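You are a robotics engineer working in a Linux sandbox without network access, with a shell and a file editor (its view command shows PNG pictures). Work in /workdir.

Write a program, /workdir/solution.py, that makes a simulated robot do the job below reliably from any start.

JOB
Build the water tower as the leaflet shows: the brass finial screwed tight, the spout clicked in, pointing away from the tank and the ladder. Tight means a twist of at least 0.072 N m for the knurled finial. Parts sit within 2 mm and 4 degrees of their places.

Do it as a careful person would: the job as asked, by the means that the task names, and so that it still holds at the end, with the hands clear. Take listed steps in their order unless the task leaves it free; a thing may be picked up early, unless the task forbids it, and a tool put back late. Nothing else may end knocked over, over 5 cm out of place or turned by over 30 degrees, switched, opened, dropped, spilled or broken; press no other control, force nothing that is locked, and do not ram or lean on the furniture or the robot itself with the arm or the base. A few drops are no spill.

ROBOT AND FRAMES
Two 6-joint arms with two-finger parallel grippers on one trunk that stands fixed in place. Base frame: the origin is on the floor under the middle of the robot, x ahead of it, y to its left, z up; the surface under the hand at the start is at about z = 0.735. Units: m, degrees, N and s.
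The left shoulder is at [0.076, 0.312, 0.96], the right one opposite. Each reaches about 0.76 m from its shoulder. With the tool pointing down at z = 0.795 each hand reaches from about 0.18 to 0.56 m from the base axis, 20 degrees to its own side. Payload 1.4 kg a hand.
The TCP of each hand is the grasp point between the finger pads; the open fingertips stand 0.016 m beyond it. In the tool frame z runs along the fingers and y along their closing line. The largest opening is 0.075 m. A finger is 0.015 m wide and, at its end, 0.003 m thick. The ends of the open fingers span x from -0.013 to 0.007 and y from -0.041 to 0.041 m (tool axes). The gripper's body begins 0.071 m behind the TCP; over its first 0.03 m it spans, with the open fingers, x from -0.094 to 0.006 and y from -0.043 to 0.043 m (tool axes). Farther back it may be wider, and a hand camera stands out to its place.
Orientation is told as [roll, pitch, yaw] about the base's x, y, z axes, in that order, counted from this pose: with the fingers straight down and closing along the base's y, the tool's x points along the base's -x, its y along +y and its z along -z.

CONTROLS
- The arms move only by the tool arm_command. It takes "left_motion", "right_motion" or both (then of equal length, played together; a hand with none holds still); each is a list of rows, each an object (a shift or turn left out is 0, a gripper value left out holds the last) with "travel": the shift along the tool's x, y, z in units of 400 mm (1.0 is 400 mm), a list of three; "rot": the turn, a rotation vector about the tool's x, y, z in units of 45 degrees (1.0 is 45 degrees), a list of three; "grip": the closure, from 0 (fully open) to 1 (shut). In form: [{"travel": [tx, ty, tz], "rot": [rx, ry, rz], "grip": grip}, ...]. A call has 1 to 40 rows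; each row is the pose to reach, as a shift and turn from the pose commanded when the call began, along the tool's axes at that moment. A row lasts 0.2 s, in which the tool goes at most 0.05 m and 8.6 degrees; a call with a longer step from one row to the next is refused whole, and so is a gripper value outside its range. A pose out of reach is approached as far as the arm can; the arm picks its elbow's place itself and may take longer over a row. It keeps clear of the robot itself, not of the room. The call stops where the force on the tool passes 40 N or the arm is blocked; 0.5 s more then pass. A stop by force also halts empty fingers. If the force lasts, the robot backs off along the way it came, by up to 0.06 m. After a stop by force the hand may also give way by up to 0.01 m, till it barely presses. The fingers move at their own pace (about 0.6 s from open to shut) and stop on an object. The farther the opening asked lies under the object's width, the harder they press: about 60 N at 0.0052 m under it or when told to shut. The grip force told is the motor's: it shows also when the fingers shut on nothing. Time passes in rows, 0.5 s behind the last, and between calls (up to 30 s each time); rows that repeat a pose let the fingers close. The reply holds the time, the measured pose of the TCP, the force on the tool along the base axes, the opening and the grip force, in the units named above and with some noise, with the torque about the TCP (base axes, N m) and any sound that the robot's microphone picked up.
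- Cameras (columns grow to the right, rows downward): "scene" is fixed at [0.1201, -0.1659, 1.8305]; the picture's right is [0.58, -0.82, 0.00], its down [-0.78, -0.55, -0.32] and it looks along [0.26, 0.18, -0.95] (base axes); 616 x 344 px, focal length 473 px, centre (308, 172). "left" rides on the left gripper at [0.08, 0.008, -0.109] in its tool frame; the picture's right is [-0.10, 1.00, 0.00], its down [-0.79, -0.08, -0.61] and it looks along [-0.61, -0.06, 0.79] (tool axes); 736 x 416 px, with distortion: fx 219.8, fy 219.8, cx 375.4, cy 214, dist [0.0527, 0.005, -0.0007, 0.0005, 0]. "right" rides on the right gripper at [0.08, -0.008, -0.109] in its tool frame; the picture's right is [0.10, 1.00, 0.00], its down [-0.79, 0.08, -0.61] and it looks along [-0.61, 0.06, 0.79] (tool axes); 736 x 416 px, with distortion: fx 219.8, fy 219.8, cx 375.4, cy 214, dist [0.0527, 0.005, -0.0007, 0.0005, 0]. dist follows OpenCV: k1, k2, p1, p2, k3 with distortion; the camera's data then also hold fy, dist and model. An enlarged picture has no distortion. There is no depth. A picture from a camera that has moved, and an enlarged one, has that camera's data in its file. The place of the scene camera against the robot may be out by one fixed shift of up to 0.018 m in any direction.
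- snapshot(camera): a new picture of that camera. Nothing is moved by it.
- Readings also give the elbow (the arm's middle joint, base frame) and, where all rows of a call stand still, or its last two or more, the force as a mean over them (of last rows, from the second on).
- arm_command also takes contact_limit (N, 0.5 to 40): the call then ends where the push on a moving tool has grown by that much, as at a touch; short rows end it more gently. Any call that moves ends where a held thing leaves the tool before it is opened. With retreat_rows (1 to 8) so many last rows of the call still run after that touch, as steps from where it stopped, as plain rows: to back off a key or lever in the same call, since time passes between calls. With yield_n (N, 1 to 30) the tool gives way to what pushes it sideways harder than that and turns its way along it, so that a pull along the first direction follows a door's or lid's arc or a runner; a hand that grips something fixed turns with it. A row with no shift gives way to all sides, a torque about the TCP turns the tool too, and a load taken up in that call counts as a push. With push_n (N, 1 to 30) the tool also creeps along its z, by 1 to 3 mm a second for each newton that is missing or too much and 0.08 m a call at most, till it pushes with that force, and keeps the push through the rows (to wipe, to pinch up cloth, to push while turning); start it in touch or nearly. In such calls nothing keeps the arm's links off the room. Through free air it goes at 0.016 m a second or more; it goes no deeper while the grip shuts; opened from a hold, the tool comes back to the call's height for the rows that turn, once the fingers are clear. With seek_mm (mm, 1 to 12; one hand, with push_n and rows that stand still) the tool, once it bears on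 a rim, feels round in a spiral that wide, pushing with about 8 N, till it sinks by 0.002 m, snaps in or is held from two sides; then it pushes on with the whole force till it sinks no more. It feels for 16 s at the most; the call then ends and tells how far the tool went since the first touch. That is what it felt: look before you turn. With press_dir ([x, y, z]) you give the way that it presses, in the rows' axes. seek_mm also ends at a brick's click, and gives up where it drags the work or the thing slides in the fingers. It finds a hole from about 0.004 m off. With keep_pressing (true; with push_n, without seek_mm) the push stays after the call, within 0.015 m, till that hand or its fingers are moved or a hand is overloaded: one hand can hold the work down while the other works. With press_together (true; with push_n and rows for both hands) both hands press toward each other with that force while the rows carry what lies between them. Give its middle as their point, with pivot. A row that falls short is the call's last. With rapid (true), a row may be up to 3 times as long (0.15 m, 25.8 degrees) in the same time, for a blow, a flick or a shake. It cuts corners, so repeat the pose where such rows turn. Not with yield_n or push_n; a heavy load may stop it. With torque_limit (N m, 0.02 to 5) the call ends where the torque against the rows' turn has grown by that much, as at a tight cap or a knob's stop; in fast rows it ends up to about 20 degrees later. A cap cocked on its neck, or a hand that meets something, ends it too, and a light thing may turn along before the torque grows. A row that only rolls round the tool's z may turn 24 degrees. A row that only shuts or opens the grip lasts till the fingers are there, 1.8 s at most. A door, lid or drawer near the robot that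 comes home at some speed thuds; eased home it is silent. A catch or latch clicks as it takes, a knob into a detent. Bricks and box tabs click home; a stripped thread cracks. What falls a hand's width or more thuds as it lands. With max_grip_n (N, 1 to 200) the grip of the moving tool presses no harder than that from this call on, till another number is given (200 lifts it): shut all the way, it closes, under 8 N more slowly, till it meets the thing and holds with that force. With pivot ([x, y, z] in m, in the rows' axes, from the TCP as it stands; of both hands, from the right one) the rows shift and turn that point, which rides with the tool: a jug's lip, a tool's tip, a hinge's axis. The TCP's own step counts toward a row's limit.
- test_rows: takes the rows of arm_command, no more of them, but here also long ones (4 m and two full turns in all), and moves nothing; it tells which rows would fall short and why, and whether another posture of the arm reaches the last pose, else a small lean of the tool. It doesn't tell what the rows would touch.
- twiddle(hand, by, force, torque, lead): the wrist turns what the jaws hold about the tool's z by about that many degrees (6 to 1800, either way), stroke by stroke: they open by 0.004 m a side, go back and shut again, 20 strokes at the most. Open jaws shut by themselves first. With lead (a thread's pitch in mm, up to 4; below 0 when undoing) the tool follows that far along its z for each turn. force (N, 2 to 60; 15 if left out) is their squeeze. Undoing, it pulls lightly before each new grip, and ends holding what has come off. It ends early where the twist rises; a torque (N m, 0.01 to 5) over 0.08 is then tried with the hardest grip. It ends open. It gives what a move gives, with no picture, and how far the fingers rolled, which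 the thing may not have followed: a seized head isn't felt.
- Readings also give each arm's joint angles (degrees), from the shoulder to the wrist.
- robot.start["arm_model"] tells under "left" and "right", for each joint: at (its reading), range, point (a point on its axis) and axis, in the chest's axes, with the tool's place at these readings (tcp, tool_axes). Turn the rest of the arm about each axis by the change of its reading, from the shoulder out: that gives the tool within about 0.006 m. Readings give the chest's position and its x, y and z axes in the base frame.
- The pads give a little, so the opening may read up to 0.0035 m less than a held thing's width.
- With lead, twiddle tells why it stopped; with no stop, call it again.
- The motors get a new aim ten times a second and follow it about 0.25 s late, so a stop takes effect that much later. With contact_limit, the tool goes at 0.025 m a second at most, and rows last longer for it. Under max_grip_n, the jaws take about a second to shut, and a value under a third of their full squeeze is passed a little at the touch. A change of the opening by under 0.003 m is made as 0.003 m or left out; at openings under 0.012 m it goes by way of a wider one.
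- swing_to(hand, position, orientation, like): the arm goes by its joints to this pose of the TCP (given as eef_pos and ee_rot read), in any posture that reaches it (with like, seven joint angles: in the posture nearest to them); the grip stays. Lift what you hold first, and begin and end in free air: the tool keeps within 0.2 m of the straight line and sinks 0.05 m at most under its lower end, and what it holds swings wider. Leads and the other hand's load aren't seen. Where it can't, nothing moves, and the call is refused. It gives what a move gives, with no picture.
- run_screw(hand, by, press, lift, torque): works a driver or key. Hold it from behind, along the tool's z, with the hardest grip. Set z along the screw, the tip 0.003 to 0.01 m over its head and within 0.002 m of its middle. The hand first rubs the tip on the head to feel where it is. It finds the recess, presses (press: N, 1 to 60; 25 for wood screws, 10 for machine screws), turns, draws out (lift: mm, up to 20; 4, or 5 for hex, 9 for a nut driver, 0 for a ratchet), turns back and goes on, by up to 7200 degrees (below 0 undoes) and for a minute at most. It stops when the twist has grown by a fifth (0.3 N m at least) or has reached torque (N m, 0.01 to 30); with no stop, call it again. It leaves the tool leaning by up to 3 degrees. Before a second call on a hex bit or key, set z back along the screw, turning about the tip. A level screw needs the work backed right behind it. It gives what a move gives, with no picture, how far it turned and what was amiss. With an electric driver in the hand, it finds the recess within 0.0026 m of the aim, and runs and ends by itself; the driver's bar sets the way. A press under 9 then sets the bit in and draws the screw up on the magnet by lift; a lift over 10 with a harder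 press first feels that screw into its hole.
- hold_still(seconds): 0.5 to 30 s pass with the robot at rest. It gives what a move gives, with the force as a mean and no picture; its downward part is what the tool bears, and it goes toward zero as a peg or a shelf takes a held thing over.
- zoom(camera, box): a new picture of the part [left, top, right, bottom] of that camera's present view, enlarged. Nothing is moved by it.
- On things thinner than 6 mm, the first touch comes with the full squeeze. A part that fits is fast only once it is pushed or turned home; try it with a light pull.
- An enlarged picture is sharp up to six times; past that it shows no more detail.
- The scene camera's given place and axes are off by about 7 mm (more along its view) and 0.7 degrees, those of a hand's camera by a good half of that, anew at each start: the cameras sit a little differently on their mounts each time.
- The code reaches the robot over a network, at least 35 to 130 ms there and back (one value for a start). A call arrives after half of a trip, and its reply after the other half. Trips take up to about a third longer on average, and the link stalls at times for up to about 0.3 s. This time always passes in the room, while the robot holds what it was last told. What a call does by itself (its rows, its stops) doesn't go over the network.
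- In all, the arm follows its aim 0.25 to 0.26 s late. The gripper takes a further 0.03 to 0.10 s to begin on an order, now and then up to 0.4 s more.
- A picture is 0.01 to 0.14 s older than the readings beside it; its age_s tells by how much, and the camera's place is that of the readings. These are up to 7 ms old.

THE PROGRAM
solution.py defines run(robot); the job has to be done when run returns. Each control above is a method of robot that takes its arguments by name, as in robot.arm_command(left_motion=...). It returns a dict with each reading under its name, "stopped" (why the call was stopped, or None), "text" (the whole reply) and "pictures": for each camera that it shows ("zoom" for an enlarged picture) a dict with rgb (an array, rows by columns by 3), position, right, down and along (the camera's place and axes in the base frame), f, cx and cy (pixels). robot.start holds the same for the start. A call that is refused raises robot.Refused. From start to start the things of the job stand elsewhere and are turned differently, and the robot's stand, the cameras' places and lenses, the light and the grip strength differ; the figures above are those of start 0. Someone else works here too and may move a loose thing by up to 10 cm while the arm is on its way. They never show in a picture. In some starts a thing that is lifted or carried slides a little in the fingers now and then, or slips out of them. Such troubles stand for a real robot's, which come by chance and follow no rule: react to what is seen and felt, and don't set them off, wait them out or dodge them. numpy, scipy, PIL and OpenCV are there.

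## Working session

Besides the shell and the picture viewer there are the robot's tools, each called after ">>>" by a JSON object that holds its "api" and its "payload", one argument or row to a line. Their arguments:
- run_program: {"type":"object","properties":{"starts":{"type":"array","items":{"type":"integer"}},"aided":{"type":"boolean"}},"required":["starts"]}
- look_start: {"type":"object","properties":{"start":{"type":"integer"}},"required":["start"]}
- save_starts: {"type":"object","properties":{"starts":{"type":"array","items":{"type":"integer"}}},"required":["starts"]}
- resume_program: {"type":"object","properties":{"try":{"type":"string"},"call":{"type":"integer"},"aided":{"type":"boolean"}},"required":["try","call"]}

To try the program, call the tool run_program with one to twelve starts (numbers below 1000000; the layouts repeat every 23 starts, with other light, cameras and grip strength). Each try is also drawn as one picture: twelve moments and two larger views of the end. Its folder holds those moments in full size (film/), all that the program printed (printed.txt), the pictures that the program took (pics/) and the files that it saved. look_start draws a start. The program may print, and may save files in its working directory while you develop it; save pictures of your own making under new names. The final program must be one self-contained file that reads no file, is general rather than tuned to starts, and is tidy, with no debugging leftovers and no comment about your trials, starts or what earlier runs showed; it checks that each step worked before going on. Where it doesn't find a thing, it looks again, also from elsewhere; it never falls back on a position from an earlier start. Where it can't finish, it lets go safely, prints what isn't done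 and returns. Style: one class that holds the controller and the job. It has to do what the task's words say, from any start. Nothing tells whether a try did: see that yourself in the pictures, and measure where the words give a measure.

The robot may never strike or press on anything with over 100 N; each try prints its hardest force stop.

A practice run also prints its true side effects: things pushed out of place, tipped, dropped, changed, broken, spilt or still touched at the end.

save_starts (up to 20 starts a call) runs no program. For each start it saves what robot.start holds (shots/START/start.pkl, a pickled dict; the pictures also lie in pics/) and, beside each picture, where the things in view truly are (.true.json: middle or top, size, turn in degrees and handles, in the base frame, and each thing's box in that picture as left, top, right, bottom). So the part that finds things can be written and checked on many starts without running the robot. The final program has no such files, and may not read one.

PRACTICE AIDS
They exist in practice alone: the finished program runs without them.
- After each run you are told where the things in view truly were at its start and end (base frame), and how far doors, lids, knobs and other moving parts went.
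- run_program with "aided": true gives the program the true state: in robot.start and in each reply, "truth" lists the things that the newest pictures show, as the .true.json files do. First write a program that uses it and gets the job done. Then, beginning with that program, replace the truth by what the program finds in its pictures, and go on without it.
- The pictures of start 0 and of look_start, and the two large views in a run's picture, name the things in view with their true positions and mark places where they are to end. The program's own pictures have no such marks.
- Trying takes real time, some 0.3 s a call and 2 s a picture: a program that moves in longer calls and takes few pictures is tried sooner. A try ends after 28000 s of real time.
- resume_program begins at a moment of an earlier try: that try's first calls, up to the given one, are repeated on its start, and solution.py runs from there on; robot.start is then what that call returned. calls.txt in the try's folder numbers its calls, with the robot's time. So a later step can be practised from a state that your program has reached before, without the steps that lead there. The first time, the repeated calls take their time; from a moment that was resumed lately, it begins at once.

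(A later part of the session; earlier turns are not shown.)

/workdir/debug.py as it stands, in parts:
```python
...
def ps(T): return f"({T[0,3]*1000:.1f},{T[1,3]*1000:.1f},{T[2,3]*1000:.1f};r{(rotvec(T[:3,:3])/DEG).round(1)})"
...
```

>>> {"api": "run_program", "payload": {
  "starts": [0,3,5,8]
}}

```text
start 0: the program ran to its end; ended at 236 s after 145 calls; force stops 0; side effects: tower shaft is still touched; picture: runs/013_start0/film.png
truly, at the start (base frame, m): boarded pipe shaft middle [0.502, 0.147, 0.775], turned -24.0 degrees; timber leg middle [0.44, 0.17, 0.778], turned -90.0 degrees; timber leg middle [0.44, 0.125, 0.778], turned -90.0 degrees; timber leg middle [0.44, 0.08, 0.778], turned -90.0 degrees; timber leg middle [0.44, 0.035, 0.778], turned -90.0 degrees; plank deck middle [0.339, -0.325, 0.751], turned 97.0 degrees; stave tank middle [0.422, -0.277, 0.769], turned -109.0 degrees; conical roof middle [0.476, -0.421, 0.754], turned 127.0 degrees; ladder middle [0.36, 0.18, 0.79], turned -90.0 degrees; knurled finial middle [0.255, -0.334, 0.751], turned 12.0 degrees; filler spout middle [0.247, 0.075, 0.75], turned -61.0 degrees; tower base middle [0.415, -0.12, 0.822], turned -90.0 degrees; blue project board middle [0.51, -0.12, 0.742], turned -90.0 degrees; blue plug middle [0.52, 0.574, 0.741], turned 180.0 degrees; blue lead middle [0.54, 0.421, 0.737]; water tower leaflet middle [0.667, -0.12, 0.877], turned -90.0 degrees
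truly, at the end (base frame, m): boarded pipe shaft middle [0.483, -0.124, 0.924], turned 177.0 degrees; timber leg middle [0.44, 0.17, 0.778], turned -90.0 degrees; timber leg middle [0.44, 0.035, 0.778], turned -90.0 degrees; plank deck middle [0.339, -0.325, 0.751], turned 97.0 degrees; stave tank middle [0.422, -0.277, 0.769], turned -109.0 degrees; conical roof middle [0.476, -0.421, 0.754], turned 127.0 degrees; ladder middle [0.36, 0.18, 0.79], turned -90.0 degrees; knurled finial middle [0.255, -0.334, 0.751], turned 12.0 degrees; filler spout middle [0.247, 0.075, 0.75], turned -61.0 degrees; tower base middle [0.449, -0.119, 0.834], turned -90.0 degrees; blue project board middle [0.51, -0.12, 0.742], turned -90.0 degrees; water tower leaflet middle [0.667, -0.12, 0.877], turned -90.0 degrees
survey calls 81 pics 51 clock 129.9 O [ 0.417 -0.132  0.744]
shaft(87.9,267.9,-0.1;r[-0.2 -0.  65.5]) leg(25.0,155.0,0.0;r[0. 0. 0.]) leg(25.0,200.0,0.0;r[0. 0. 0.]) leg(25.0,245.0,0.0;r[0. 0. 0.]) leg(25.0,290.0,0.0;r[0. 0. 0.]) deck(-76.1,-206.0,3.8;r[   1.6   -0.9 -173.4]) tank(9.2,-157.2,-2.2;r[-0.4  0.3  4.6]) roof(61.3,-302.3,3.2;r[-0.6 -0.  -0.6]) finial(-165.2,-201.8,7.6;r[ 78.1 -64.6  76.6]) ladder(-55.0,300.0,0.0;r[0. 0. 0.]) spout(-140.8,193.8,7.5;r[ 23.6 -87.8  22.9])
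Traceback (most recent call last):
  File "/workdir/debug.py", line 51, in play
    try: return super().play(hand,aims,**kw)
                ~~~~~~~~~~~~^^^^^^^^^^^^^^^^
RuntimeError: the right hand was stopped: stopped in row 33 (right hand): the arm was blocked; the commanded pose is now the measured one
end calls 145 pics 72 clock 236.2 O [ 0.417 -0.132  0.744]
shaft(-107.5,82.6,0.1;r[-0.6  0.1 -0.9]) leg(25.0,155.0,0.0;r[0. 0. 0.]) leg(25.0,200.0,0.0;r[0. 0. 0.]) leg(25.0,245.0,0.0;r[0. 0. 0.]) leg(25.0,290.0,0.0;r[0. 0. 0.]) deck(-76.1,-206.0,3.8;r[   1.6   -0.9 -173.4]) tank(9.2,-157.2,-2.2;r[-0.4  0.3  4.6]) roof(61.3,-302.3,3.2;r[-0.6 -0.  -0.6]) finial(-165.2,-201.8,7.6;r[ 78.1 -64.6  76.6]) ladder(-55.0,300.0,0.0;r[0. 0. 0.]) spout(-140.8,193.8,7.5;r[ 23.6 -87.8  22.9])

start 3: the program ran to its end; ended at 264 s after 149 calls; force stops 0; side effects: none; picture: runs/013_start3/film.png
truly, at the start (base frame, m): boarded pipe shaft middle [0.353, 0.251, 0.775], turned 65.0 degrees; timber leg middle [0.54, 0.27, 0.778], turned -90.0 degrees; timber leg middle [0.54, 0.225, 0.778], turned -90.0 degrees; timber leg middle [0.54, 0.18, 0.778], turned -90.0 degrees; timber leg middle [0.54, 0.135, 0.778], turned -90.0 degrees; plank deck middle [0.426, -0.171, 0.751], turned 38.0 degrees; stave tank middle [0.4, -0.287, 0.769], turned -9.0 degrees; conical roof middle [0.587, -0.295, 0.754], turned -105.0 degrees; ladder middle [0.46, 0.28, 0.79], turned -90.0 degrees; knurled finial middle [0.497, -0.279, 0.751], turned -115.0 degrees; filler spout middle [0.37, 0.155, 0.75], turned 156.0 degrees; tower base middle [0.515, -0.02, 0.822], turned -90.0 degrees; green club t-shirt middle [0.484, -0.68, 0.765], its own corners (two of the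 hem, then the upper outer ends) [[0.406, -0.659, 0.737], [0.472, -0.709, 0.74], [0.471, -0.766, 0.736], [0.429, -0.591, 0.736]], the middle of its top edge [0.582, -0.705, 0.744], 18% lying open; blue project board middle [0.61, -0.02, 0.742], turned -90.0 degrees
truly, at the end (base frame, m): boarded pipe shaft middle [0.516, -0.019, 0.783], turned 0.0 degrees; timber leg middle [0.54, 0.27, 0.778], turned -90.0 degrees; timber leg middle [0.54, 0.225, 0.778], turned -90.0 degrees; timber leg middle [0.54, 0.18, 0.778], turned -90.0 degrees; timber leg middle [0.54, 0.135, 0.778], turned -90.0 degrees; plank deck middle [0.426, -0.171, 0.751], turned 38.0 degrees; stave tank middle [0.4, -0.287, 0.769], turned -9.0 degrees; conical roof middle [0.587, -0.295, 0.754], turned -105.0 degrees; ladder middle [0.46, 0.28, 0.79], turned -90.0 degrees; knurled finial middle [0.495, -0.278, 0.751], turned 154.0 degrees; filler spout middle [0.371, 0.155, 0.75], turned 156.0 degrees; tower base middle [0.516, -0.02, 0.822], turned -90.0 degrees; blue project board middle [0.61, -0.02, 0.742], turned -90.0 degrees; water tower leaflet middle [0.767, -0.02, 0.877], turned -90.0 degrees
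survey calls 84 pics 48 clock 170.8 O [ 0.501 -0.012  0.744]
shaft(-162.6,267.9,0.5;r[ 0.2 -0.1 64.9]) leg(25.0,155.0,0.0;r[0. 0. 0.]) leg(25.0,200.0,0.0;r[0. 0. 0.]) leg(25.0,245.0,0.0;r[0. 0. 0.]) leg(25.0,290.0,0.0;r[0. 0. 0.]) deck(-91.3,-152.3,3.3;r[  0.2   0.2 127.6]) tank(-118.2,-268.4,1.0;r[0.3 0.9 0.5]) roof(69.4,-277.5,2.8;r[-0.3  0.2  0.9]) finial(-14.1,-250.2,8.1;r[ 51.2 -79.9  50.5]) ladder(-55.0,300.0,0.0;r[0. 0. 0.]) spout?
Traceback (most recent call last):
RuntimeError: no free way for the right hand
end calls 149 pics 70 clock 263.7 O [ 0.501 -0.012  0.744]
shaft*(0.1,0.0,7.5;r[-0.1  0.1 -0.4]) leg(25.0,155.0,0.0;r[0. 0. 0.]) leg(25.0,200.0,0.0;r[0. 0. 0.]) leg(25.0,245.0,0.0;r[0. 0. 0.]) leg(25.0,290.0,0.0;r[0. 0. 0.]) deck(-91.3,-152.3,3.3;r[  0.2   0.2 127.6]) tank(-118.2,-268.4,1.0;r[0.3 0.9 0.5]) roof(69.4,-277.5,2.8;r[-0.3  0.2  0.9]) finial(-14.1,-250.2,8.1;r[ 51.2 -79.9  50.5]) ladder(-55.0,300.0,0.0;r[0. 0. 0.]) spout?

start 5: the program ran to its end; ended at 202 s after 140 calls; force stops 0; side effects: tower shaft is still touched; picture: runs/013_start5/film.png
truly, at the start (base frame, m): boarded pipe shaft middle [0.518, 0.135, 0.775], turned -101.0 degrees; timber leg middle [0.44, 0.27, 0.778], turned -90.0 degrees; timber leg middle [0.44, 0.225, 0.778], turned -90.0 degrees; timber leg middle [0.44, 0.18, 0.778], turned -90.0 degrees; timber leg middle [0.44, 0.135, 0.778], turned -90.0 degrees; plank deck middle [0.548, -0.301, 0.751], turned -43.0 degrees; stave tank middle [0.302, -0.251, 0.769], turned -53.0 degrees; conical roof middle [0.414, -0.331, 0.754], turned -51.0 degrees; ladder middle [0.36, 0.28, 0.79], turned -90.0 degrees; knurled finial middle [0.478, -0.179, 0.751], turned 22.0 degrees; filler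 spout middle [0.495, 0.226, 0.75], turned -85.0 degrees; green club t-shirt middle [0.384, -0.68, 0.765], its own corners (two of the hem, then the upper outer ends) [[0.306, -0.659, 0.737], [0.372, -0.709, 0.74], [0.371, -0.766, 0.736], [0.329, -0.591, 0.736]], the middle of its top edge [0.482, -0.705, 0.744], 18% lying open; tower base middle [0.415, -0.02, 0.822], turned -90.0 degrees; blue project board middle [0.51, -0.02, 0.742], turned -90.0 degrees; blue lead middle [0.54, 0.521, 0.737]
truly, at the end (base frame, m): boarded pipe shaft middle [0.417, -0.021, 0.788], turned -90.0 degrees; timber leg middle [0.44, 0.27, 0.778], turned -90.0 degrees; timber leg middle [0.44, 0.225, 0.778], turned -90.0 degrees; timber leg middle [0.44, 0.18, 0.778], turned -90.0 degrees; timber leg middle [0.441, 0.135, 0.778], turned -90.0 degrees; plank deck middle [0.549, -0.301, 0.751], turned -43.0 degrees; conical roof middle [0.415, -0.331, 0.754], turned -51.0 degrees; ladder middle [0.36, 0.28, 0.79], turned -90.0 degrees; knurled finial middle [0.478, -0.177, 0.751], turned 112.0 degrees; filler spout middle [0.496, 0.226, 0.75], turned -85.0 degrees; tower base middle [0.416, -0.021, 0.822], turned -90.0 degrees; blue project board middle [0.511, -0.02, 0.742], turned -90.0 degrees; water tower leaflet middle [0.667, -0.02, 0.877], turned -90.0 degrees
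survey calls 45 pics 29 clock 64.2 O [ 0.435 -0.03   0.744]
shaft(103.3,155.4,-0.4;r[ 0.6 -2.2 77.7]) leg(25.0,155.0,0.0;r[0. 0. 0.]) leg(25.0,200.0,0.0;r[0. 0. 0.]) leg(25.0,245.0,0.0;r[0. 0. 0.]) leg(25.0,290.0,0.0;r[0. 0. 0.]) deck(133.2,-282.5,2.7;r[-0.3  0.1 46.9]) tank(-113.2,-234.1,-0.0;r[-1.4  0.4  0.4]) roof(-0.7,-313.0,2.7;r[-0.3 -0.1 -0.3]) finial(53.1,-166.8,6.4;r[-114.6  -22.5 -115.5]) ladder(-55.0,300.0,0.0;r[0. 0. 0.]) spout(104.8,234.2,7.6;r[  3.  -90.3   5.1])
Traceback (most recent call last):
RuntimeError: the shaft does not go into its socket
end calls 140 pics 61 clock 201.5 O [ 0.435 -0.03   0.744]
shaft(103.7,155.1,0.1;r[-0.  -0.  78.2]) leg(25.0,155.0,0.0;r[0. 0. 0.]) leg(25.0,200.0,0.0;r[0. 0. 0.]) leg(25.0,245.0,0.0;r[0. 0. 0.]) leg(25.0,290.0,0.0;r[0. 0. 0.]) deck(133.2,-282.5,2.7;r[-0.3  0.1 46.9]) tank(-113.2,-234.1,-0.0;r[-1.4  0.4  0.4]) roof(-0.7,-313.0,2.7;r[-0.3 -0.1 -0.3]) finial(53.1,-166.8,6.4;r[-114.6  -22.5 -115.5]) ladder(-55.0,300.0,0.0;r[0. 0. 0.]) spout(104.8,234.2,7.6;r[  3.  -90.3   5.1])

start 8: the program ran to its end; ended at 785 s after 577 calls; force stops 0; side effects: none; picture: runs/013_start8/film.png
truly, at the start (base frame, m): boarded pipe shaft middle [0.383, 0.153, 0.775], turned 89.0 degrees; timber leg middle [0.49, 0.27, 0.778], turned -90.0 degrees; timber leg middle [0.49, 0.225, 0.778], turned -90.0 degrees; timber leg middle [0.49, 0.18, 0.778], turned -90.0 degrees; timber leg middle [0.49, 0.135, 0.778], turned -90.0 degrees; plank deck middle [0.342, -0.183, 0.751], turned 51.0 degrees; stave tank middle [0.341, -0.35, 0.769], turned 3.0 degrees; conical roof middle [0.581, -0.291, 0.754], turned 116.0 degrees; ladder middle [0.41, 0.28, 0.79], turned -90.0 degrees; knurled finial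 middle [0.583, -0.165, 0.751], turned 69.0 degrees; filler spout middle [0.332, -0.014, 0.75], turned 127.0 degrees; tower base middle [0.465, -0.02, 0.822], turned -90.0 degrees; green club t-shirt middle [0.433, -0.68, 0.765], its own corners (two of the hem, then the upper outer ends) [[0.356, -0.659, 0.737], [0.422, -0.709, 0.74], [0.421, -0.766, 0.736], [0.378, -0.591, 0.736]], the middle of its top edge [0.532, -0.705, 0.744], 18% lying open; blue project board middle [0.56, -0.02, 0.742], turned -90.0 degrees
truly, at the end (base frame, m): boarded pipe shaft middle [0.468, -0.018, 0.787], turned -3.0 degrees; timber leg middle [0.445, -0.041, 0.789], turned -92.0 degrees; timber leg middle [0.447, 0.005, 0.79], turned -92.0 degrees; timber leg middle [0.489, 0.004, 0.792], turned 178.0 degrees; plank deck middle [0.466, -0.02, 0.825], turned -92.0 degrees; stave tank middle [0.465, -0.02, 0.852], turned -28.0 degrees; conical roof middle [0.463, -0.021, 0.887], turned 135.0 degrees; ladder middle [0.41, 0.28, 0.79], turned -90.0 degrees; knurled finial middle [0.58, -0.164, 0.751], turned 160.0 degrees; filler spout middle [0.333, -0.014, 0.75], turned 127.0 degrees; tower base middle [0.466, -0.019, 0.826], turned -92.0 degrees; blue project board middle [0.56, -0.02, 0.742], turned -90.0 degrees; water tower leaflet middle [0.717, -0.02, 0.877], turned -90.0 degrees
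survey calls 81 pics 49 clock 149.9 O [ 0.477 -0.024  0.744]
shaft(-82.4,174.1,1.1;r[-0.  -0.3 -0.9]) leg(25.0,155.0,0.0;r[0. 0. 0.]) leg(25.0,200.0,0.0;r[0. 0. 0.]) leg(25.0,245.0,0.0;r[0. 0. 0.]) leg(25.0,290.0,0.0;r[0. 0. 0.]) deck(-123.6,-164.4,2.4;r[ -0.    0.1 141.2]) tank(-124.5,-333.1,0.3;r[0.1 0.4 1.4]) roof(116.1,-272.5,2.5;r[-0.4  0.   0.2]) finial(114.2,-157.8,7.3;r[-83.4 -58.  -84.4]) ladder(-55.0,300.0,0.0;r[0. 0. 0.]) spout(-161.3,4.6,7.8;r[-105.4  -34.1 -106. ])
end calls 577 pics 217 clock 784.5 O [ 0.477 -0.024  0.744]
shaft*(0.1,0.2,7.6;r[ -0.1  -0.  -89.6]) leg*(20.8,23.2,7.9;r[ -0.4   0.2 -90.2]) leg*(21.1,-22.6,7.9;r[ 0.1  0.  90.2]) leg*(-20.7,23.0,8.0;r[-0.1  0.1  0.2]) leg*(-20.8,-23.0,8.0;r[-0.2  0.3 -0.5]) deck*(0.5,-0.3,70.0;r[ 0. -0. -0.]) tank*(-1.0,0.7,79.1;r[ -0.1   0.6 -28. ]) roof*(-0.7,-0.4,129.7;r[ 0.4 -0.2 15.7]) finial(114.2,-157.8,7.3;r[-83.4 -58.  -84.4]) ladder(-55.0,300.0,0.0;r[0. 0. 0.]) spout(-161.3,4.6,7.8;r[-105.4  -34.1 -106. ])
```

```bash
cd /workdir; tail -n 32 runs/013_start0/log.txt | cut -c1-200; echo; tail -n 22 runs/013_start5/log.txt | cut -c1-200
```

```text
[119] set_jaws r n1 lag [ 0.9 -0.1  0.1  0.  -0.1  0.1] F [-0.5 -0.5 -0.6] w24.8 tcp [-165.6 -349.8  260.8]
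[120] travel r n27 lag [ 1.8 -0.4  0.8  0.   0.1 -0.4] F [ 0.7 -0.8  1.5] w24.8 tcp [-106.4   58.5   79.2]
[122]   fit look 0.84/794 [ 1.2  1.1  0.4 -0.2 -0.   0.2] sd [0.2 0.3 0.2 0.  0.1 0.1]
[122]   fit refit 0.92/210 [ 0.1 -0.8  1.2  0.2  0.8 -0.3] sd [0.1 0.3 0.1 0.3 0.1 0.9]
[123] pick r n4 lag [-0.8 -0.1  0.1 -0.1 -0.3  0.3] F [-1.7 -1.5  1.1] w24.8 tcp [-108.3   71.7   53.1]
[124] pick r n4 lag [-1.6  0.3  0.5 -0.1 -0.2  0.4] F [-2.3 -2.2  2.6] w24.8 tcp [-109.1   78.9   41. ]
[125]   fit look 0.86/395 [ 0.2 -0.1 -0.  -0.   0.1  0. ] sd [0.2 0.3 0.1 0.  0.1 0.1]
[125]   fit refit 0.93/176 [-0.1 -0.4  0.1  0.1 -0.  -0.6] sd [0.2 0.3 0.  0.3 0.1 1.2]
[126] trim r n1 lag [-0.7  0.7  0.1  0.  -0.3  0.6] F [-1.3 -0.3  2.3] w24.8 tcp [-106.8   78.6   39.5]
[127] set_jaws r n3 lag [-0.2  1.1  0.5  0.  -0.3  0.4] F [-0.1  1.   0.5] w17.3 tcp [-106.3   79.    39.8]
[128] pick r n4 lag [-0.   0.5 -1.   0.  -0.3  0.3] F [ 0.8  0.4 -3.6] w17.3 part (-106.2,82.3,14.8;r[-0.6  0.1 -0.9])
[129]   fit look 0.83/397 [ 0.7 -1.2  0.5  0.1 -0.  -0.3] sd [0.2 0.3 0.2 0.  0.1 0.1]
[129]   fit check_hold 0.90/124 [-0.1 -1.8 -0.4  1.9 -0.  -0. ] sd [0.  0.4 0.1 1.5 0.  0. ]
[130] pick r n5 lag [ 0.2 -0.8 -2.3 -0.1  0.2 -0.2] F [-0.6  0.9 -2.7] w17.3 part (-106.4,64.9,44.7;r[-0.7  0.5 -1.4])
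[130] PLAN shaft right put az-0/t55 (0.0,0.0,8.0;r[0. 0. 0.]) w18 0.0s
[131] travel r n20 lag [-2.   0.7 -1.  -0.2  0.6  0.8] F [2.1 1.5 0.8] w17.3 part (-6.2,0.6,170.8;r[ -0.6   0.4 -89.2])
[133]   fit look 0.78/172 [ 2.3 -1.1  0.7 -0.3  0.3 -0.1] sd [0.6 0.2 0.3 0.  0.1 0.1]
[133]   fit check_hold 0.84/122 [-1.6  0.  -0.4  0.  -1.4 -0. ] sd [0.5 0.  0.1 0.  1.5 0. ]
[134] set_jaws l n1 lag [ 0.5 -0.8  0.4 -0.3 -0.2 -0.2] F [-0.6 -0.2 -0.3] w75.0 tcp [-159.6  576.6  255. ]
[135] travel l n27 lag [ 1.4  0.4 -0.4  0.2  0.2  0.5] F [-0.2 -0.4  0.4] w75.0 tcp [ -7.6 133.  164.3]
[136]   fit look 0.81/425 [-1.5 -1.6 -0.5  0.  -0.3  0. ] sd [0.5 0.5 0.5 0.1 0.1 0.1]
[137]   fit register 0.84/450 [ 1.4  1.2  1.1  0.   0.4 -0.2] sd [0.4 0.4 0.5 0.1 0.1 0.1]
[138] put r n2 lag [-0.7 -0.1  0.9  0.2 -0.2  0.1] F [0.7 1.1 0.9] w17.3 part (-0.7,0.1,165.6;r[  0.3  -0.  -89.9])
[139] lower r n1 lag [-0.9  0.1  0.7 -0.   0.   0. ] F [-3.2 -2.9  1.8] w17.3 part (-1.0,0.2,162.4;r[ -0.1   0.  -90. ])
[140]   fit register 0.73/45 [-0.   0.2 -0.2 -0.2 -0.   0. ] sd [0.9 0.2 0.3 0.2 0.2 0.4]
[140]   fit check_hold 0.82/126 [-3.4  0.1 -0.7  0.  -5.4 -0. ] sd [0.7 0.  0.1 0.  1.6 0. ]
[141]   fit register 0.85/46 [-0.1 -0.  -0.3  0.   0.  -0. ] sd [1.1 0.9 0.6 0.2 0.2 0.4]
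[141]   fit measure 0.88/103 [ 2.1 -0.  -0.6 -0.   5.   0. ] sd [0.1 0.3 0.1 0.  0.2 0. ]
[142] trim r n1 lag [-1.2  0.4  0.3  0.1 -0.1  0. ] F [-3.5 -3.1 -1.6] w17.3 part (-0.5,0.4,161.2;r[  0.3  -0.  -90. ])
[143] trim r n1 lag [-0.5  0.1  0.2  0.2 -0.3 -0.2] F [-2.1 -1.9 -0.7] w17.3 part (0.6,0.0,161.4;r[  0.3  -0.  -90.2])
[144] lower r n8 lag [-0.5 -0.5  0.9  0.1 -0.1 -0.2] F [-0.1  1.   1.4] w17.3 part (0.3,-0.7,150.6;r[ -0.    0.  -90.2])
[145] lower r n33 lag [0. 0. 0. 0. 0. 0.] F [-0.8 -1.9  4.4] w17.5 part (90.6,1.8,146.6;r[ 30.1 -16.3 -98.1])

[123]   fit measure 0.86/106 [-1.   0.2  0.1  0.   0.7  0. ] sd [0.  0.2 0.1 0.  0.1 0. ]
[124] trim l n2 lag [ 0.2 -0.2 -3.9  0.5  0.3 -0.3] F [-0.2 -0.1 -2.2] w17.6 part (0.2,0.3,19.1;r[ 0.5 -0.3 89.8])
[125] trim l n1 lag [ 0.8  0.1 -2.8  0.4  0.2 -0.2] F [ 2.1 -3.  -2.4] w17.6 part (0.7,0.3,20.8;r[-0.  -0.1 90.1])
[126] trim l n1 lag [ 0.5  0.7 -2.6  0.4  0.2 -0.1] F [ 2.  -4.  -2.1] w17.6 part (-0.1,0.7,20.5;r[-0.1 -0.  90.1])
[127] trim l n1 lag [ 0.3  1.  -2.5  0.4  0.2  0. ] F [ 0.8 -1.3 -0.1] w17.6 part (-0.1,0.6,20.2;r[-0.1 -0.1 90.2])
[128]   fit register 0.99/389 [-0.6 -0.3 -0.5  0.1  0.   0.1] sd [0.2 0.1 0.1 0.  0.1 0.2]
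[128]   fit check_hold 0.91/122 [ 0.9 -0.2 -0.1 -0.  -1.   0. ] sd [0.4 0.  0.1 0.  1.7 0. ]
[129]   fit register 0.93/436 [-0.   0.  -0.1 -0.  -0.  -0.1] sd [0.4 0.4 0.3 0.1 0.1 0.1]
[129]   fit measure 0.91/108 [-1.1  0.3  0.2  0.   1.  -0. ] sd [0.1 0.2 0.1 0.  0.1 0. ]
[130] trim l n1 lag [-0.2  1.  -1.8  0.2  0.   0. ] F [-0.6  0.9  0.9] w17.6 part (-0.4,0.0,20.8;r[-0.2 -0.  90. ])
[131] trim l n1 lag [-0.1  0.3 -0.8  0.1  0.  -0. ] F [-2.3  4.9  2.5] w17.6 part (-0.1,-0.8,21.2;r[-0.2  0.1 89.9])
[132] trim l n1 lag [-0.2  0.1 -0.2  0.1  0.  -0.1] F [-0.7  0.2  1.1] w17.6 part (-0.1,-0.5,21.0;r[-0.1  0.1 89.9])
[133] trim l n1 lag [-0.2  0.   0.2 -0.  -0.  -0.1] F [-0.7  0.7  1.4] w17.6 part (-0.1,-0.3,20.8;r[-0.1  0.1 89.9])
[134] plug_in l n20 lag [ 0.6  0.8  4.9  0.6 -1.   0.6] F [-11.3   5.8  12.1] w17.6 part (1.6,1.1,11.0;r[-0.4 -1.4 90.5])
[135] plug_in l n16 lag [ 0.7  1.2  5.1  0.4 -1.2  0.6] F [-7.2  0.3 10.9] w17.6 part (1.8,1.3,11.2;r[-0.6 -1.3 90.5])
[136] plug_in l n16 lag [ 0.6  0.8  4.9  0.6 -1.4  0.7] F [-9.5  2.6 11.6] w17.6 part (1.9,1.0,11.0;r[-0.7 -1.6 90.6])
[137] plug_in l n16 lag [ 1.1  0.6  4.9  0.7 -0.8  0.4] F [-10.5   6.   12.7] w17.6 part (1.8,0.9,11.0;r[-0.2 -1.2 90.3])
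[138] has_sunk l n1 lag [-0.2 -0.2  1.2  0.2 -0.3  0.2] F [-6.9  4.4  6.4] w17.6 part (1.9,0.9,12.2;r[-0.2 -1.7 90.5])
[139]   fit register 0.89/374 [ 0.5  0.7 -0.5  0.1  0.   0.1] sd [0.3 0.1 0.1 0.  0.1 0.2]
[139]   fit check_hold 0.96/101 [ 0.7 -0.2  0.1 -0.   1.7  0. ] sd [0.3 0.1 0.1 0.  1.8 0. ]
[140]   fit register 0.91/429 [ 0.6 -0.2 -0.2  0.1  0.1  0.1] sd [0.3 0.3 0.3 0.1 0.1 0.1]
[140]   fit measure 0.92/73 [-1.   0.   0.   0.  -1.2 -0. ] sd [0.  0.3 0.1 0.  0.1 0. ]
```

View /workdir/runs/013_start8/film.png

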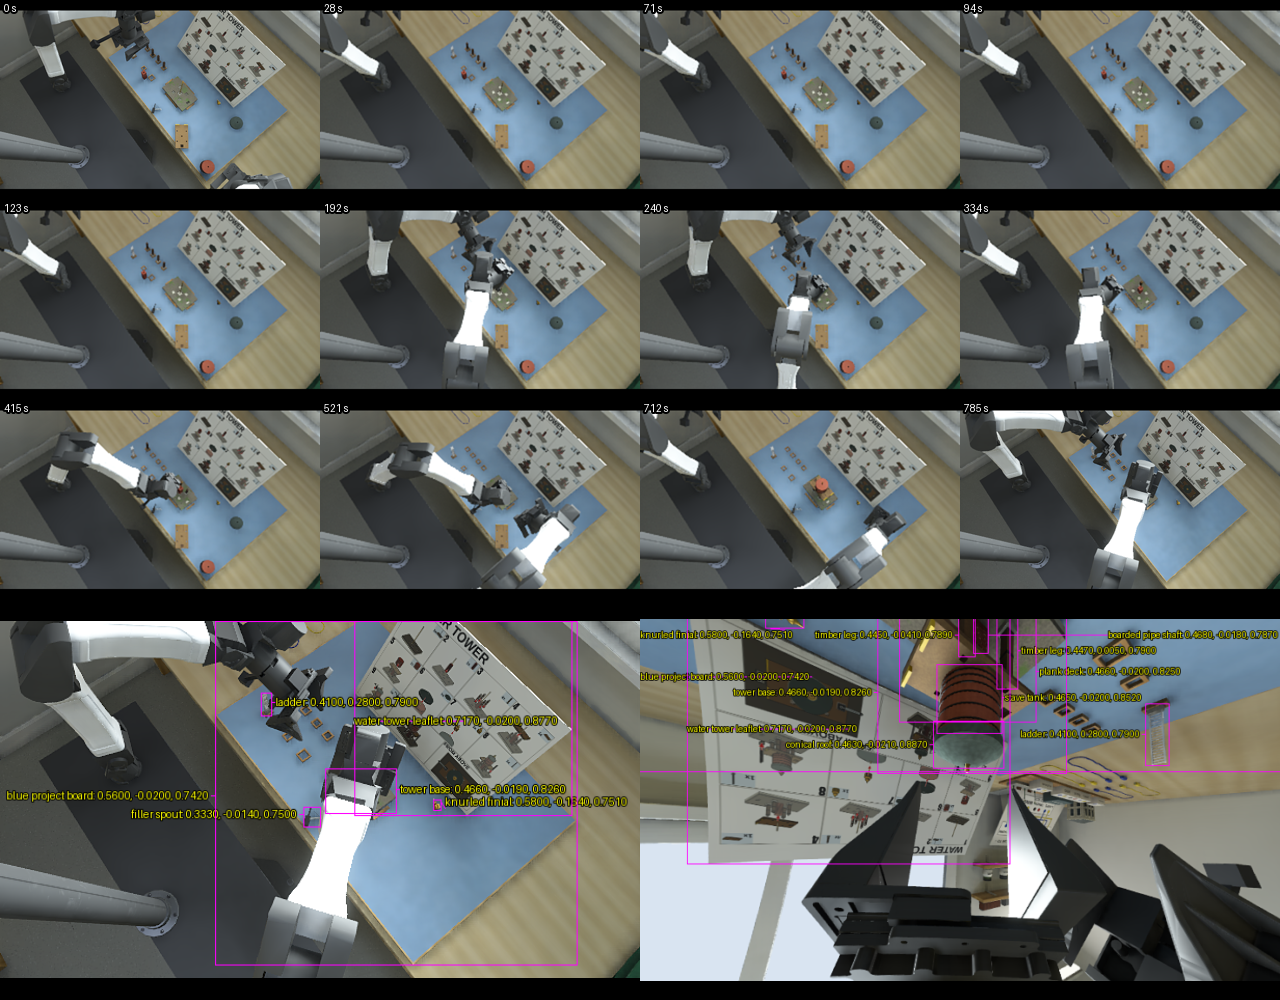

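```bash
cd /workdir && ls runs/013_start0; tail -n 3 runs/013_start0/calls.txt | cut -c1-700; python3 - <<'EOF'
from debug import *
d=pickle.load(open(glob.glob('runs/013_start0/states/*end.pkl')[0],'rb'))
h=d['hands']['right']; print(h.links.limits/DEG, h.q/DEG, ps(h.read))
EOF
grep -n "PLAN\|register 0.[0-6]\|register.*\[.*[3-9]\.[0-9] .*\] sd" runs/013_start8/log.txt | cut -c1-170
```

```text
calls.txt
film
film.png
fits
log.txt
pics
printed.txt
solution.py
states
143 226.7 s arm_command
144 228.9 s arm_command
145 236.2 s arm_command
[[-148.  173.]
 [ -88.  118.]
 [   2.  175.]
 [ -88.   88.]
 [   2.  178.]
 [-118.  118.]] [ 36.073  20.113 138.931 -59.279 134.064  21.14 ] (484.3,-119.9,925.5;r[19.1 95.1  4.4])
135:[81] PLAN shaft right take az89/t55 (-82.4,174.1,1.1;r[-0.  -0.3 -0.9]) w18 1.3s
154:[97] PLAN shaft right put az-0/t55 (0.0,0.0,8.0;r[0. 0. 0.]) w18 0.1s
164:[107]   fit register 0.60/48 [ 0.2 -1.8  0.3 -0.3 -0.   0. ] sd [0.8 0.2 0.3 0.2 0.2 0.4]
233:[158] PLAN leg left take az0/t45 (25.0,155.0,0.0;r[0. 0. 0.]) w8 1.8s
251:[173] PLAN leg left put az-90/t45 (21.0,23.0,8.0;r[0. 0. 0.]) w8 0.0s
258:[180]   fit register 0.38/450 [-1.9 -1.6 -0.6  1.5 -0.2  0.7] sd [0.4 0.5 0.4 0.1 0.1 0.2]
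259:[180]   fit register 0.88/450 [-3.1  6.7 -0.4  1.6 -2.6 -2.6] sd [0.5 0.5 0.5 0.1 0.1 0.2]
262:[183]   fit register 0.53/395 [-0.1  0.8  3.9  0.1 -1.2 -1. ] sd [0.1 0.2 0.1 0.1 0.1 0.1]
299:[210] PLAN leg right take az0/t65 (25.0,200.0,0.0;r[0. 0. 0.]) w8 1.7s
318:[226] PLAN leg right put az90/t65 (21.0,-23.0,8.0;r[0. 0. 0.]) w8 0.0s
325:[233]   fit register 0.36/450 [-0.7  1.8  2.8  0.7  0.5 -0.3] sd [0.4 0.3 0.4 0.1 0.1 0.1]
326:[233]   fit register 0.78/450 [-5.6  6.8 -2.4  1.6 -2.6 -2.5] sd [0.5 0.5 0.5 0.1 0.2 0.2]
329:[236]   fit register 0.35/423 [-0.3  0.1  1.7  1.1 -0.5 -0.5] sd [0.1 0.3 0.1 0.1 0.1 0.1]
330:[236]   fit register 0.90/422 [-2.6  3.3  3.9  1.8 -2.4 -2.1] sd [0.1 0.3 0.1 0.1 0.1 0.1]
363:[259] PLAN leg left take az0/t50 (25.0,245.0,0.0;r[0. 0. 0.]) w8 1.2s
379:[272] PLAN leg left put az0/t50 (-21.0,23.0,8.0;r[0. 0. 0.]) w8 0.0s
386:[279]   fit register 0.49/450 [-3.9  0.1 -2.4  0.7 -1.8 -1.9] sd [0.3 0.4 0.3 0.1 0.1 0.1]
389:[282]   fit register 0.30/424 [ 1.2  2.8  0.3  0.2 -0.2  0.7] sd [0.2 0.1 0.1 0.1 0.1 0.1]
390:[282]   fit register 0.87/431 [ 1.9  5.5  4.5  1.7 -2.5 -2.2] sd [0.3 0.1 0.1 0.1 0.1 0.2]
392:[283]   fit register 0.36/450 [-1.1  1.6 -1.3  0.3 -0.2 -0.8] sd [0.2 0.3 0.2 0.1 0.1 0.1]
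393:[283]   fit register 0.71/450 [-1.5  1.4  4.3  0.6 -0.4 -0.8] sd [0.2 0.3 0.2 0.1 0.1 0.1]
419:[303]   fit register 0.69/450 [ 0.  -0.2  0.1 -0.  -0.   0. ] sd [0.2 0.3 0.2 0.1 0.1 0.1]
434:[313] PLAN leg left take az0/t45 (25.0,290.0,0.0;r[0. 0. 0.]) w8 1.2s
451:[327] PLAN leg left put az-0/t47 (-21.0,-23.0,8.0;r[0. 0. 0.]) w8 0.0s
458:[334]   fit register 0.56/450 [-8.  -1.6 -2.2  0.6 -1.5 -2.1] sd [0.5 0.4 0.6 0.1 0.1 0.1]
461:[337]   fit register 0.27/450 [ 0.4  3.1  1.7 -0.2  0.8  0.3] sd [0.1 0.1 0.1 0.  0.1 0.1]
462:[337]   fit register 0.83/450 [ 1.6  3.6  2.7  1.8 -2.8 -1.8] sd [0.1 0.1 0.1 0.1 0.1 0.1]
464:[338]   fit register 0.41/450 [ 0.5 -2.4 -0.   0.3  0.1 -0. ] sd [0.3 0.3 0.4 0.1 0.1 0.1]
489:[356]   fit register 0.77/450 [ 3.9  1.8  3.6 -0.9  1.3 -0. ] sd [0.3 0.3 0.4 0.1 0.1 0.1]
495:[361]   fit register 0.83/450 [-5.2 -3.8 -6.3  1.6 -2.3  0. ] sd [0.3 0.3 0.3 0.1 0.1 0.1]
498:[362] PLAN deck right take az51/t-0 (-123.6,-164.4,2.4;r[ -0.    0.1 141.2]) w58 2.0s
514:[375] PLAN deck right put az105/t0 (-27.0,-216.0,0.0;r[  -0.   -0. -165.]) w58 0.9s
520:[381]   fit register 0.00/0 [0. 0. 0. 0. 0. 0.] sd [0.9 0.9 0.9 0.2 0.2 0.4]
527:[387]   fit register 0.00/0 [0. 0. 0. 0. 0. 0.] sd [0.9 0.9 0.9 0.2 0.2 0.4]
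529:[387] PLAN deck right take az-75/t30 (-23.7,-215.8,4.2;r[  -0.4   -0.  -164.9]) w58 0.1s
547:[403] PLAN deck right put az90/t30 (0.0,0.0,70.0;r[0. 0. 0.]) w58 0.0s
554:[411]   fit register 0.52/450 [-0.7  3.5  0.5  1.3  0.1 -2.4] sd [0.5 0.5 0.5 0.1 0.2 0.1]
557:[414]   fit register 0.69/450 [-3.2  0.5  3.9  0.2 -2.2 -2.1] sd [0.2 0.4 0.4 0.1 0.1 0.1]
565:[420]   fit register 0.82/450 [-0.4 -3.2  1.1  1.7 -0.3 -0.2] sd [0.2 0.4 0.4 0.1 0.1 0.1]
585:[435]   fit register 0.47/450 [ 0.4  0.1  0.1 -0.2 -0.3 -0. ] sd [0.4 0.2 0.2 0.1 0.1 0.1]
591:[439]   fit register 0.61/450 [ 0.4 -0.2  2.1  0.2 -0.  -0.1] sd [0.4 0.2 0.3 0.1 0.1 0.1]
599:[445]   fit register 0.63/450 [-0.7 -0.1 -0.5  0.1 -0.2 -0. ] sd [0.4 0.2 0.3 0.1 0.1 0.1]
609:[453]   fit register 0.66/434 [-0.8 -1.3 -0.4  0.1 -0.6  0.6] sd [0.4 0.2 0.3 0.1 0.1 0.1]
616:[459]   fit register 0.84/450 [-3.6  0.2 -3.6 -0.1 -1.5  0.2] sd [0.4 0.3 0.4 0.  0.1 0.1]
618:[459] PLAN tank right take az61/t30 (-124.5,-333.1,0.3;r[0.1 0.4 1.4]) w54 2.0s
633:[471] PLAN tank right put az30/t30 (0.0,0.0,79.0;r[0. 0. 0.]) w54 0.1s
640:[478]   fit register 0.30/450 [ 2.1  5.   1.9 -0.  -0.6 -1.3] sd [0.4 0.4 0.3 0.1 0.1 0.1]
641:[478]   fit register 0.83/450 [-0.2  0.2  4.4  1.5 -2.4 -2.2] sd [0.5 0.5 0.3 0.1 0.1 0.1]
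644:[481]   fit register 0.40/407 [-1.3  0.2  3.5 -0.5 -0.2  0.6] sd [0.3 0.2 0.3 0.1 0.2 0.1]
645:[481]   fit register 0.92/427 [-5.6 -3.   4.3  1.8 -2.9 -1.9] sd [0.5 0.3 0.3 0.2 0.3 0.1]
669:[499] PLAN roof right take az15/t40 (116.1,-272.5,2.5;r[-0.4  0.   0.2]) w59 1.4s
688:[515] PLAN roof right put az30/t39 (0.0,0.0,129.0;r[0. 0. 0.]) w59 0.1s
695:[522]   fit register 0.28/450 [-2.8  0.4 -0.  -0.1 -0.6  0.4] sd [0.3 0.4 0.3 0.1 0.1 0.1]
696:[522]   fit register 0.80/450 [-0.8 -1.4  5.1  1.5 -2.6 -2.3] sd [0.5 0.6 0.3 0.1 0.1 0.1]
699:[525]   fit register 0.46/380 [-0.6 -0.2  1.7  0.  -0.8  0.7] sd [0.2 0.2 0.2 0.1 0.1 0.1]
709:[533]   fit register 0.45/379 [ 0.7 -1.   1.6  0.2  0.   0.8] sd [0.3 0.2 0.2 0.1 0.1 0.1]
710:[533]   fit register 0.72/394 [-2.  -3.8  3.4  2.2 -1.  -1.8] sd [0.3 0.2 0.2 0.1 0.1 0.1]
```

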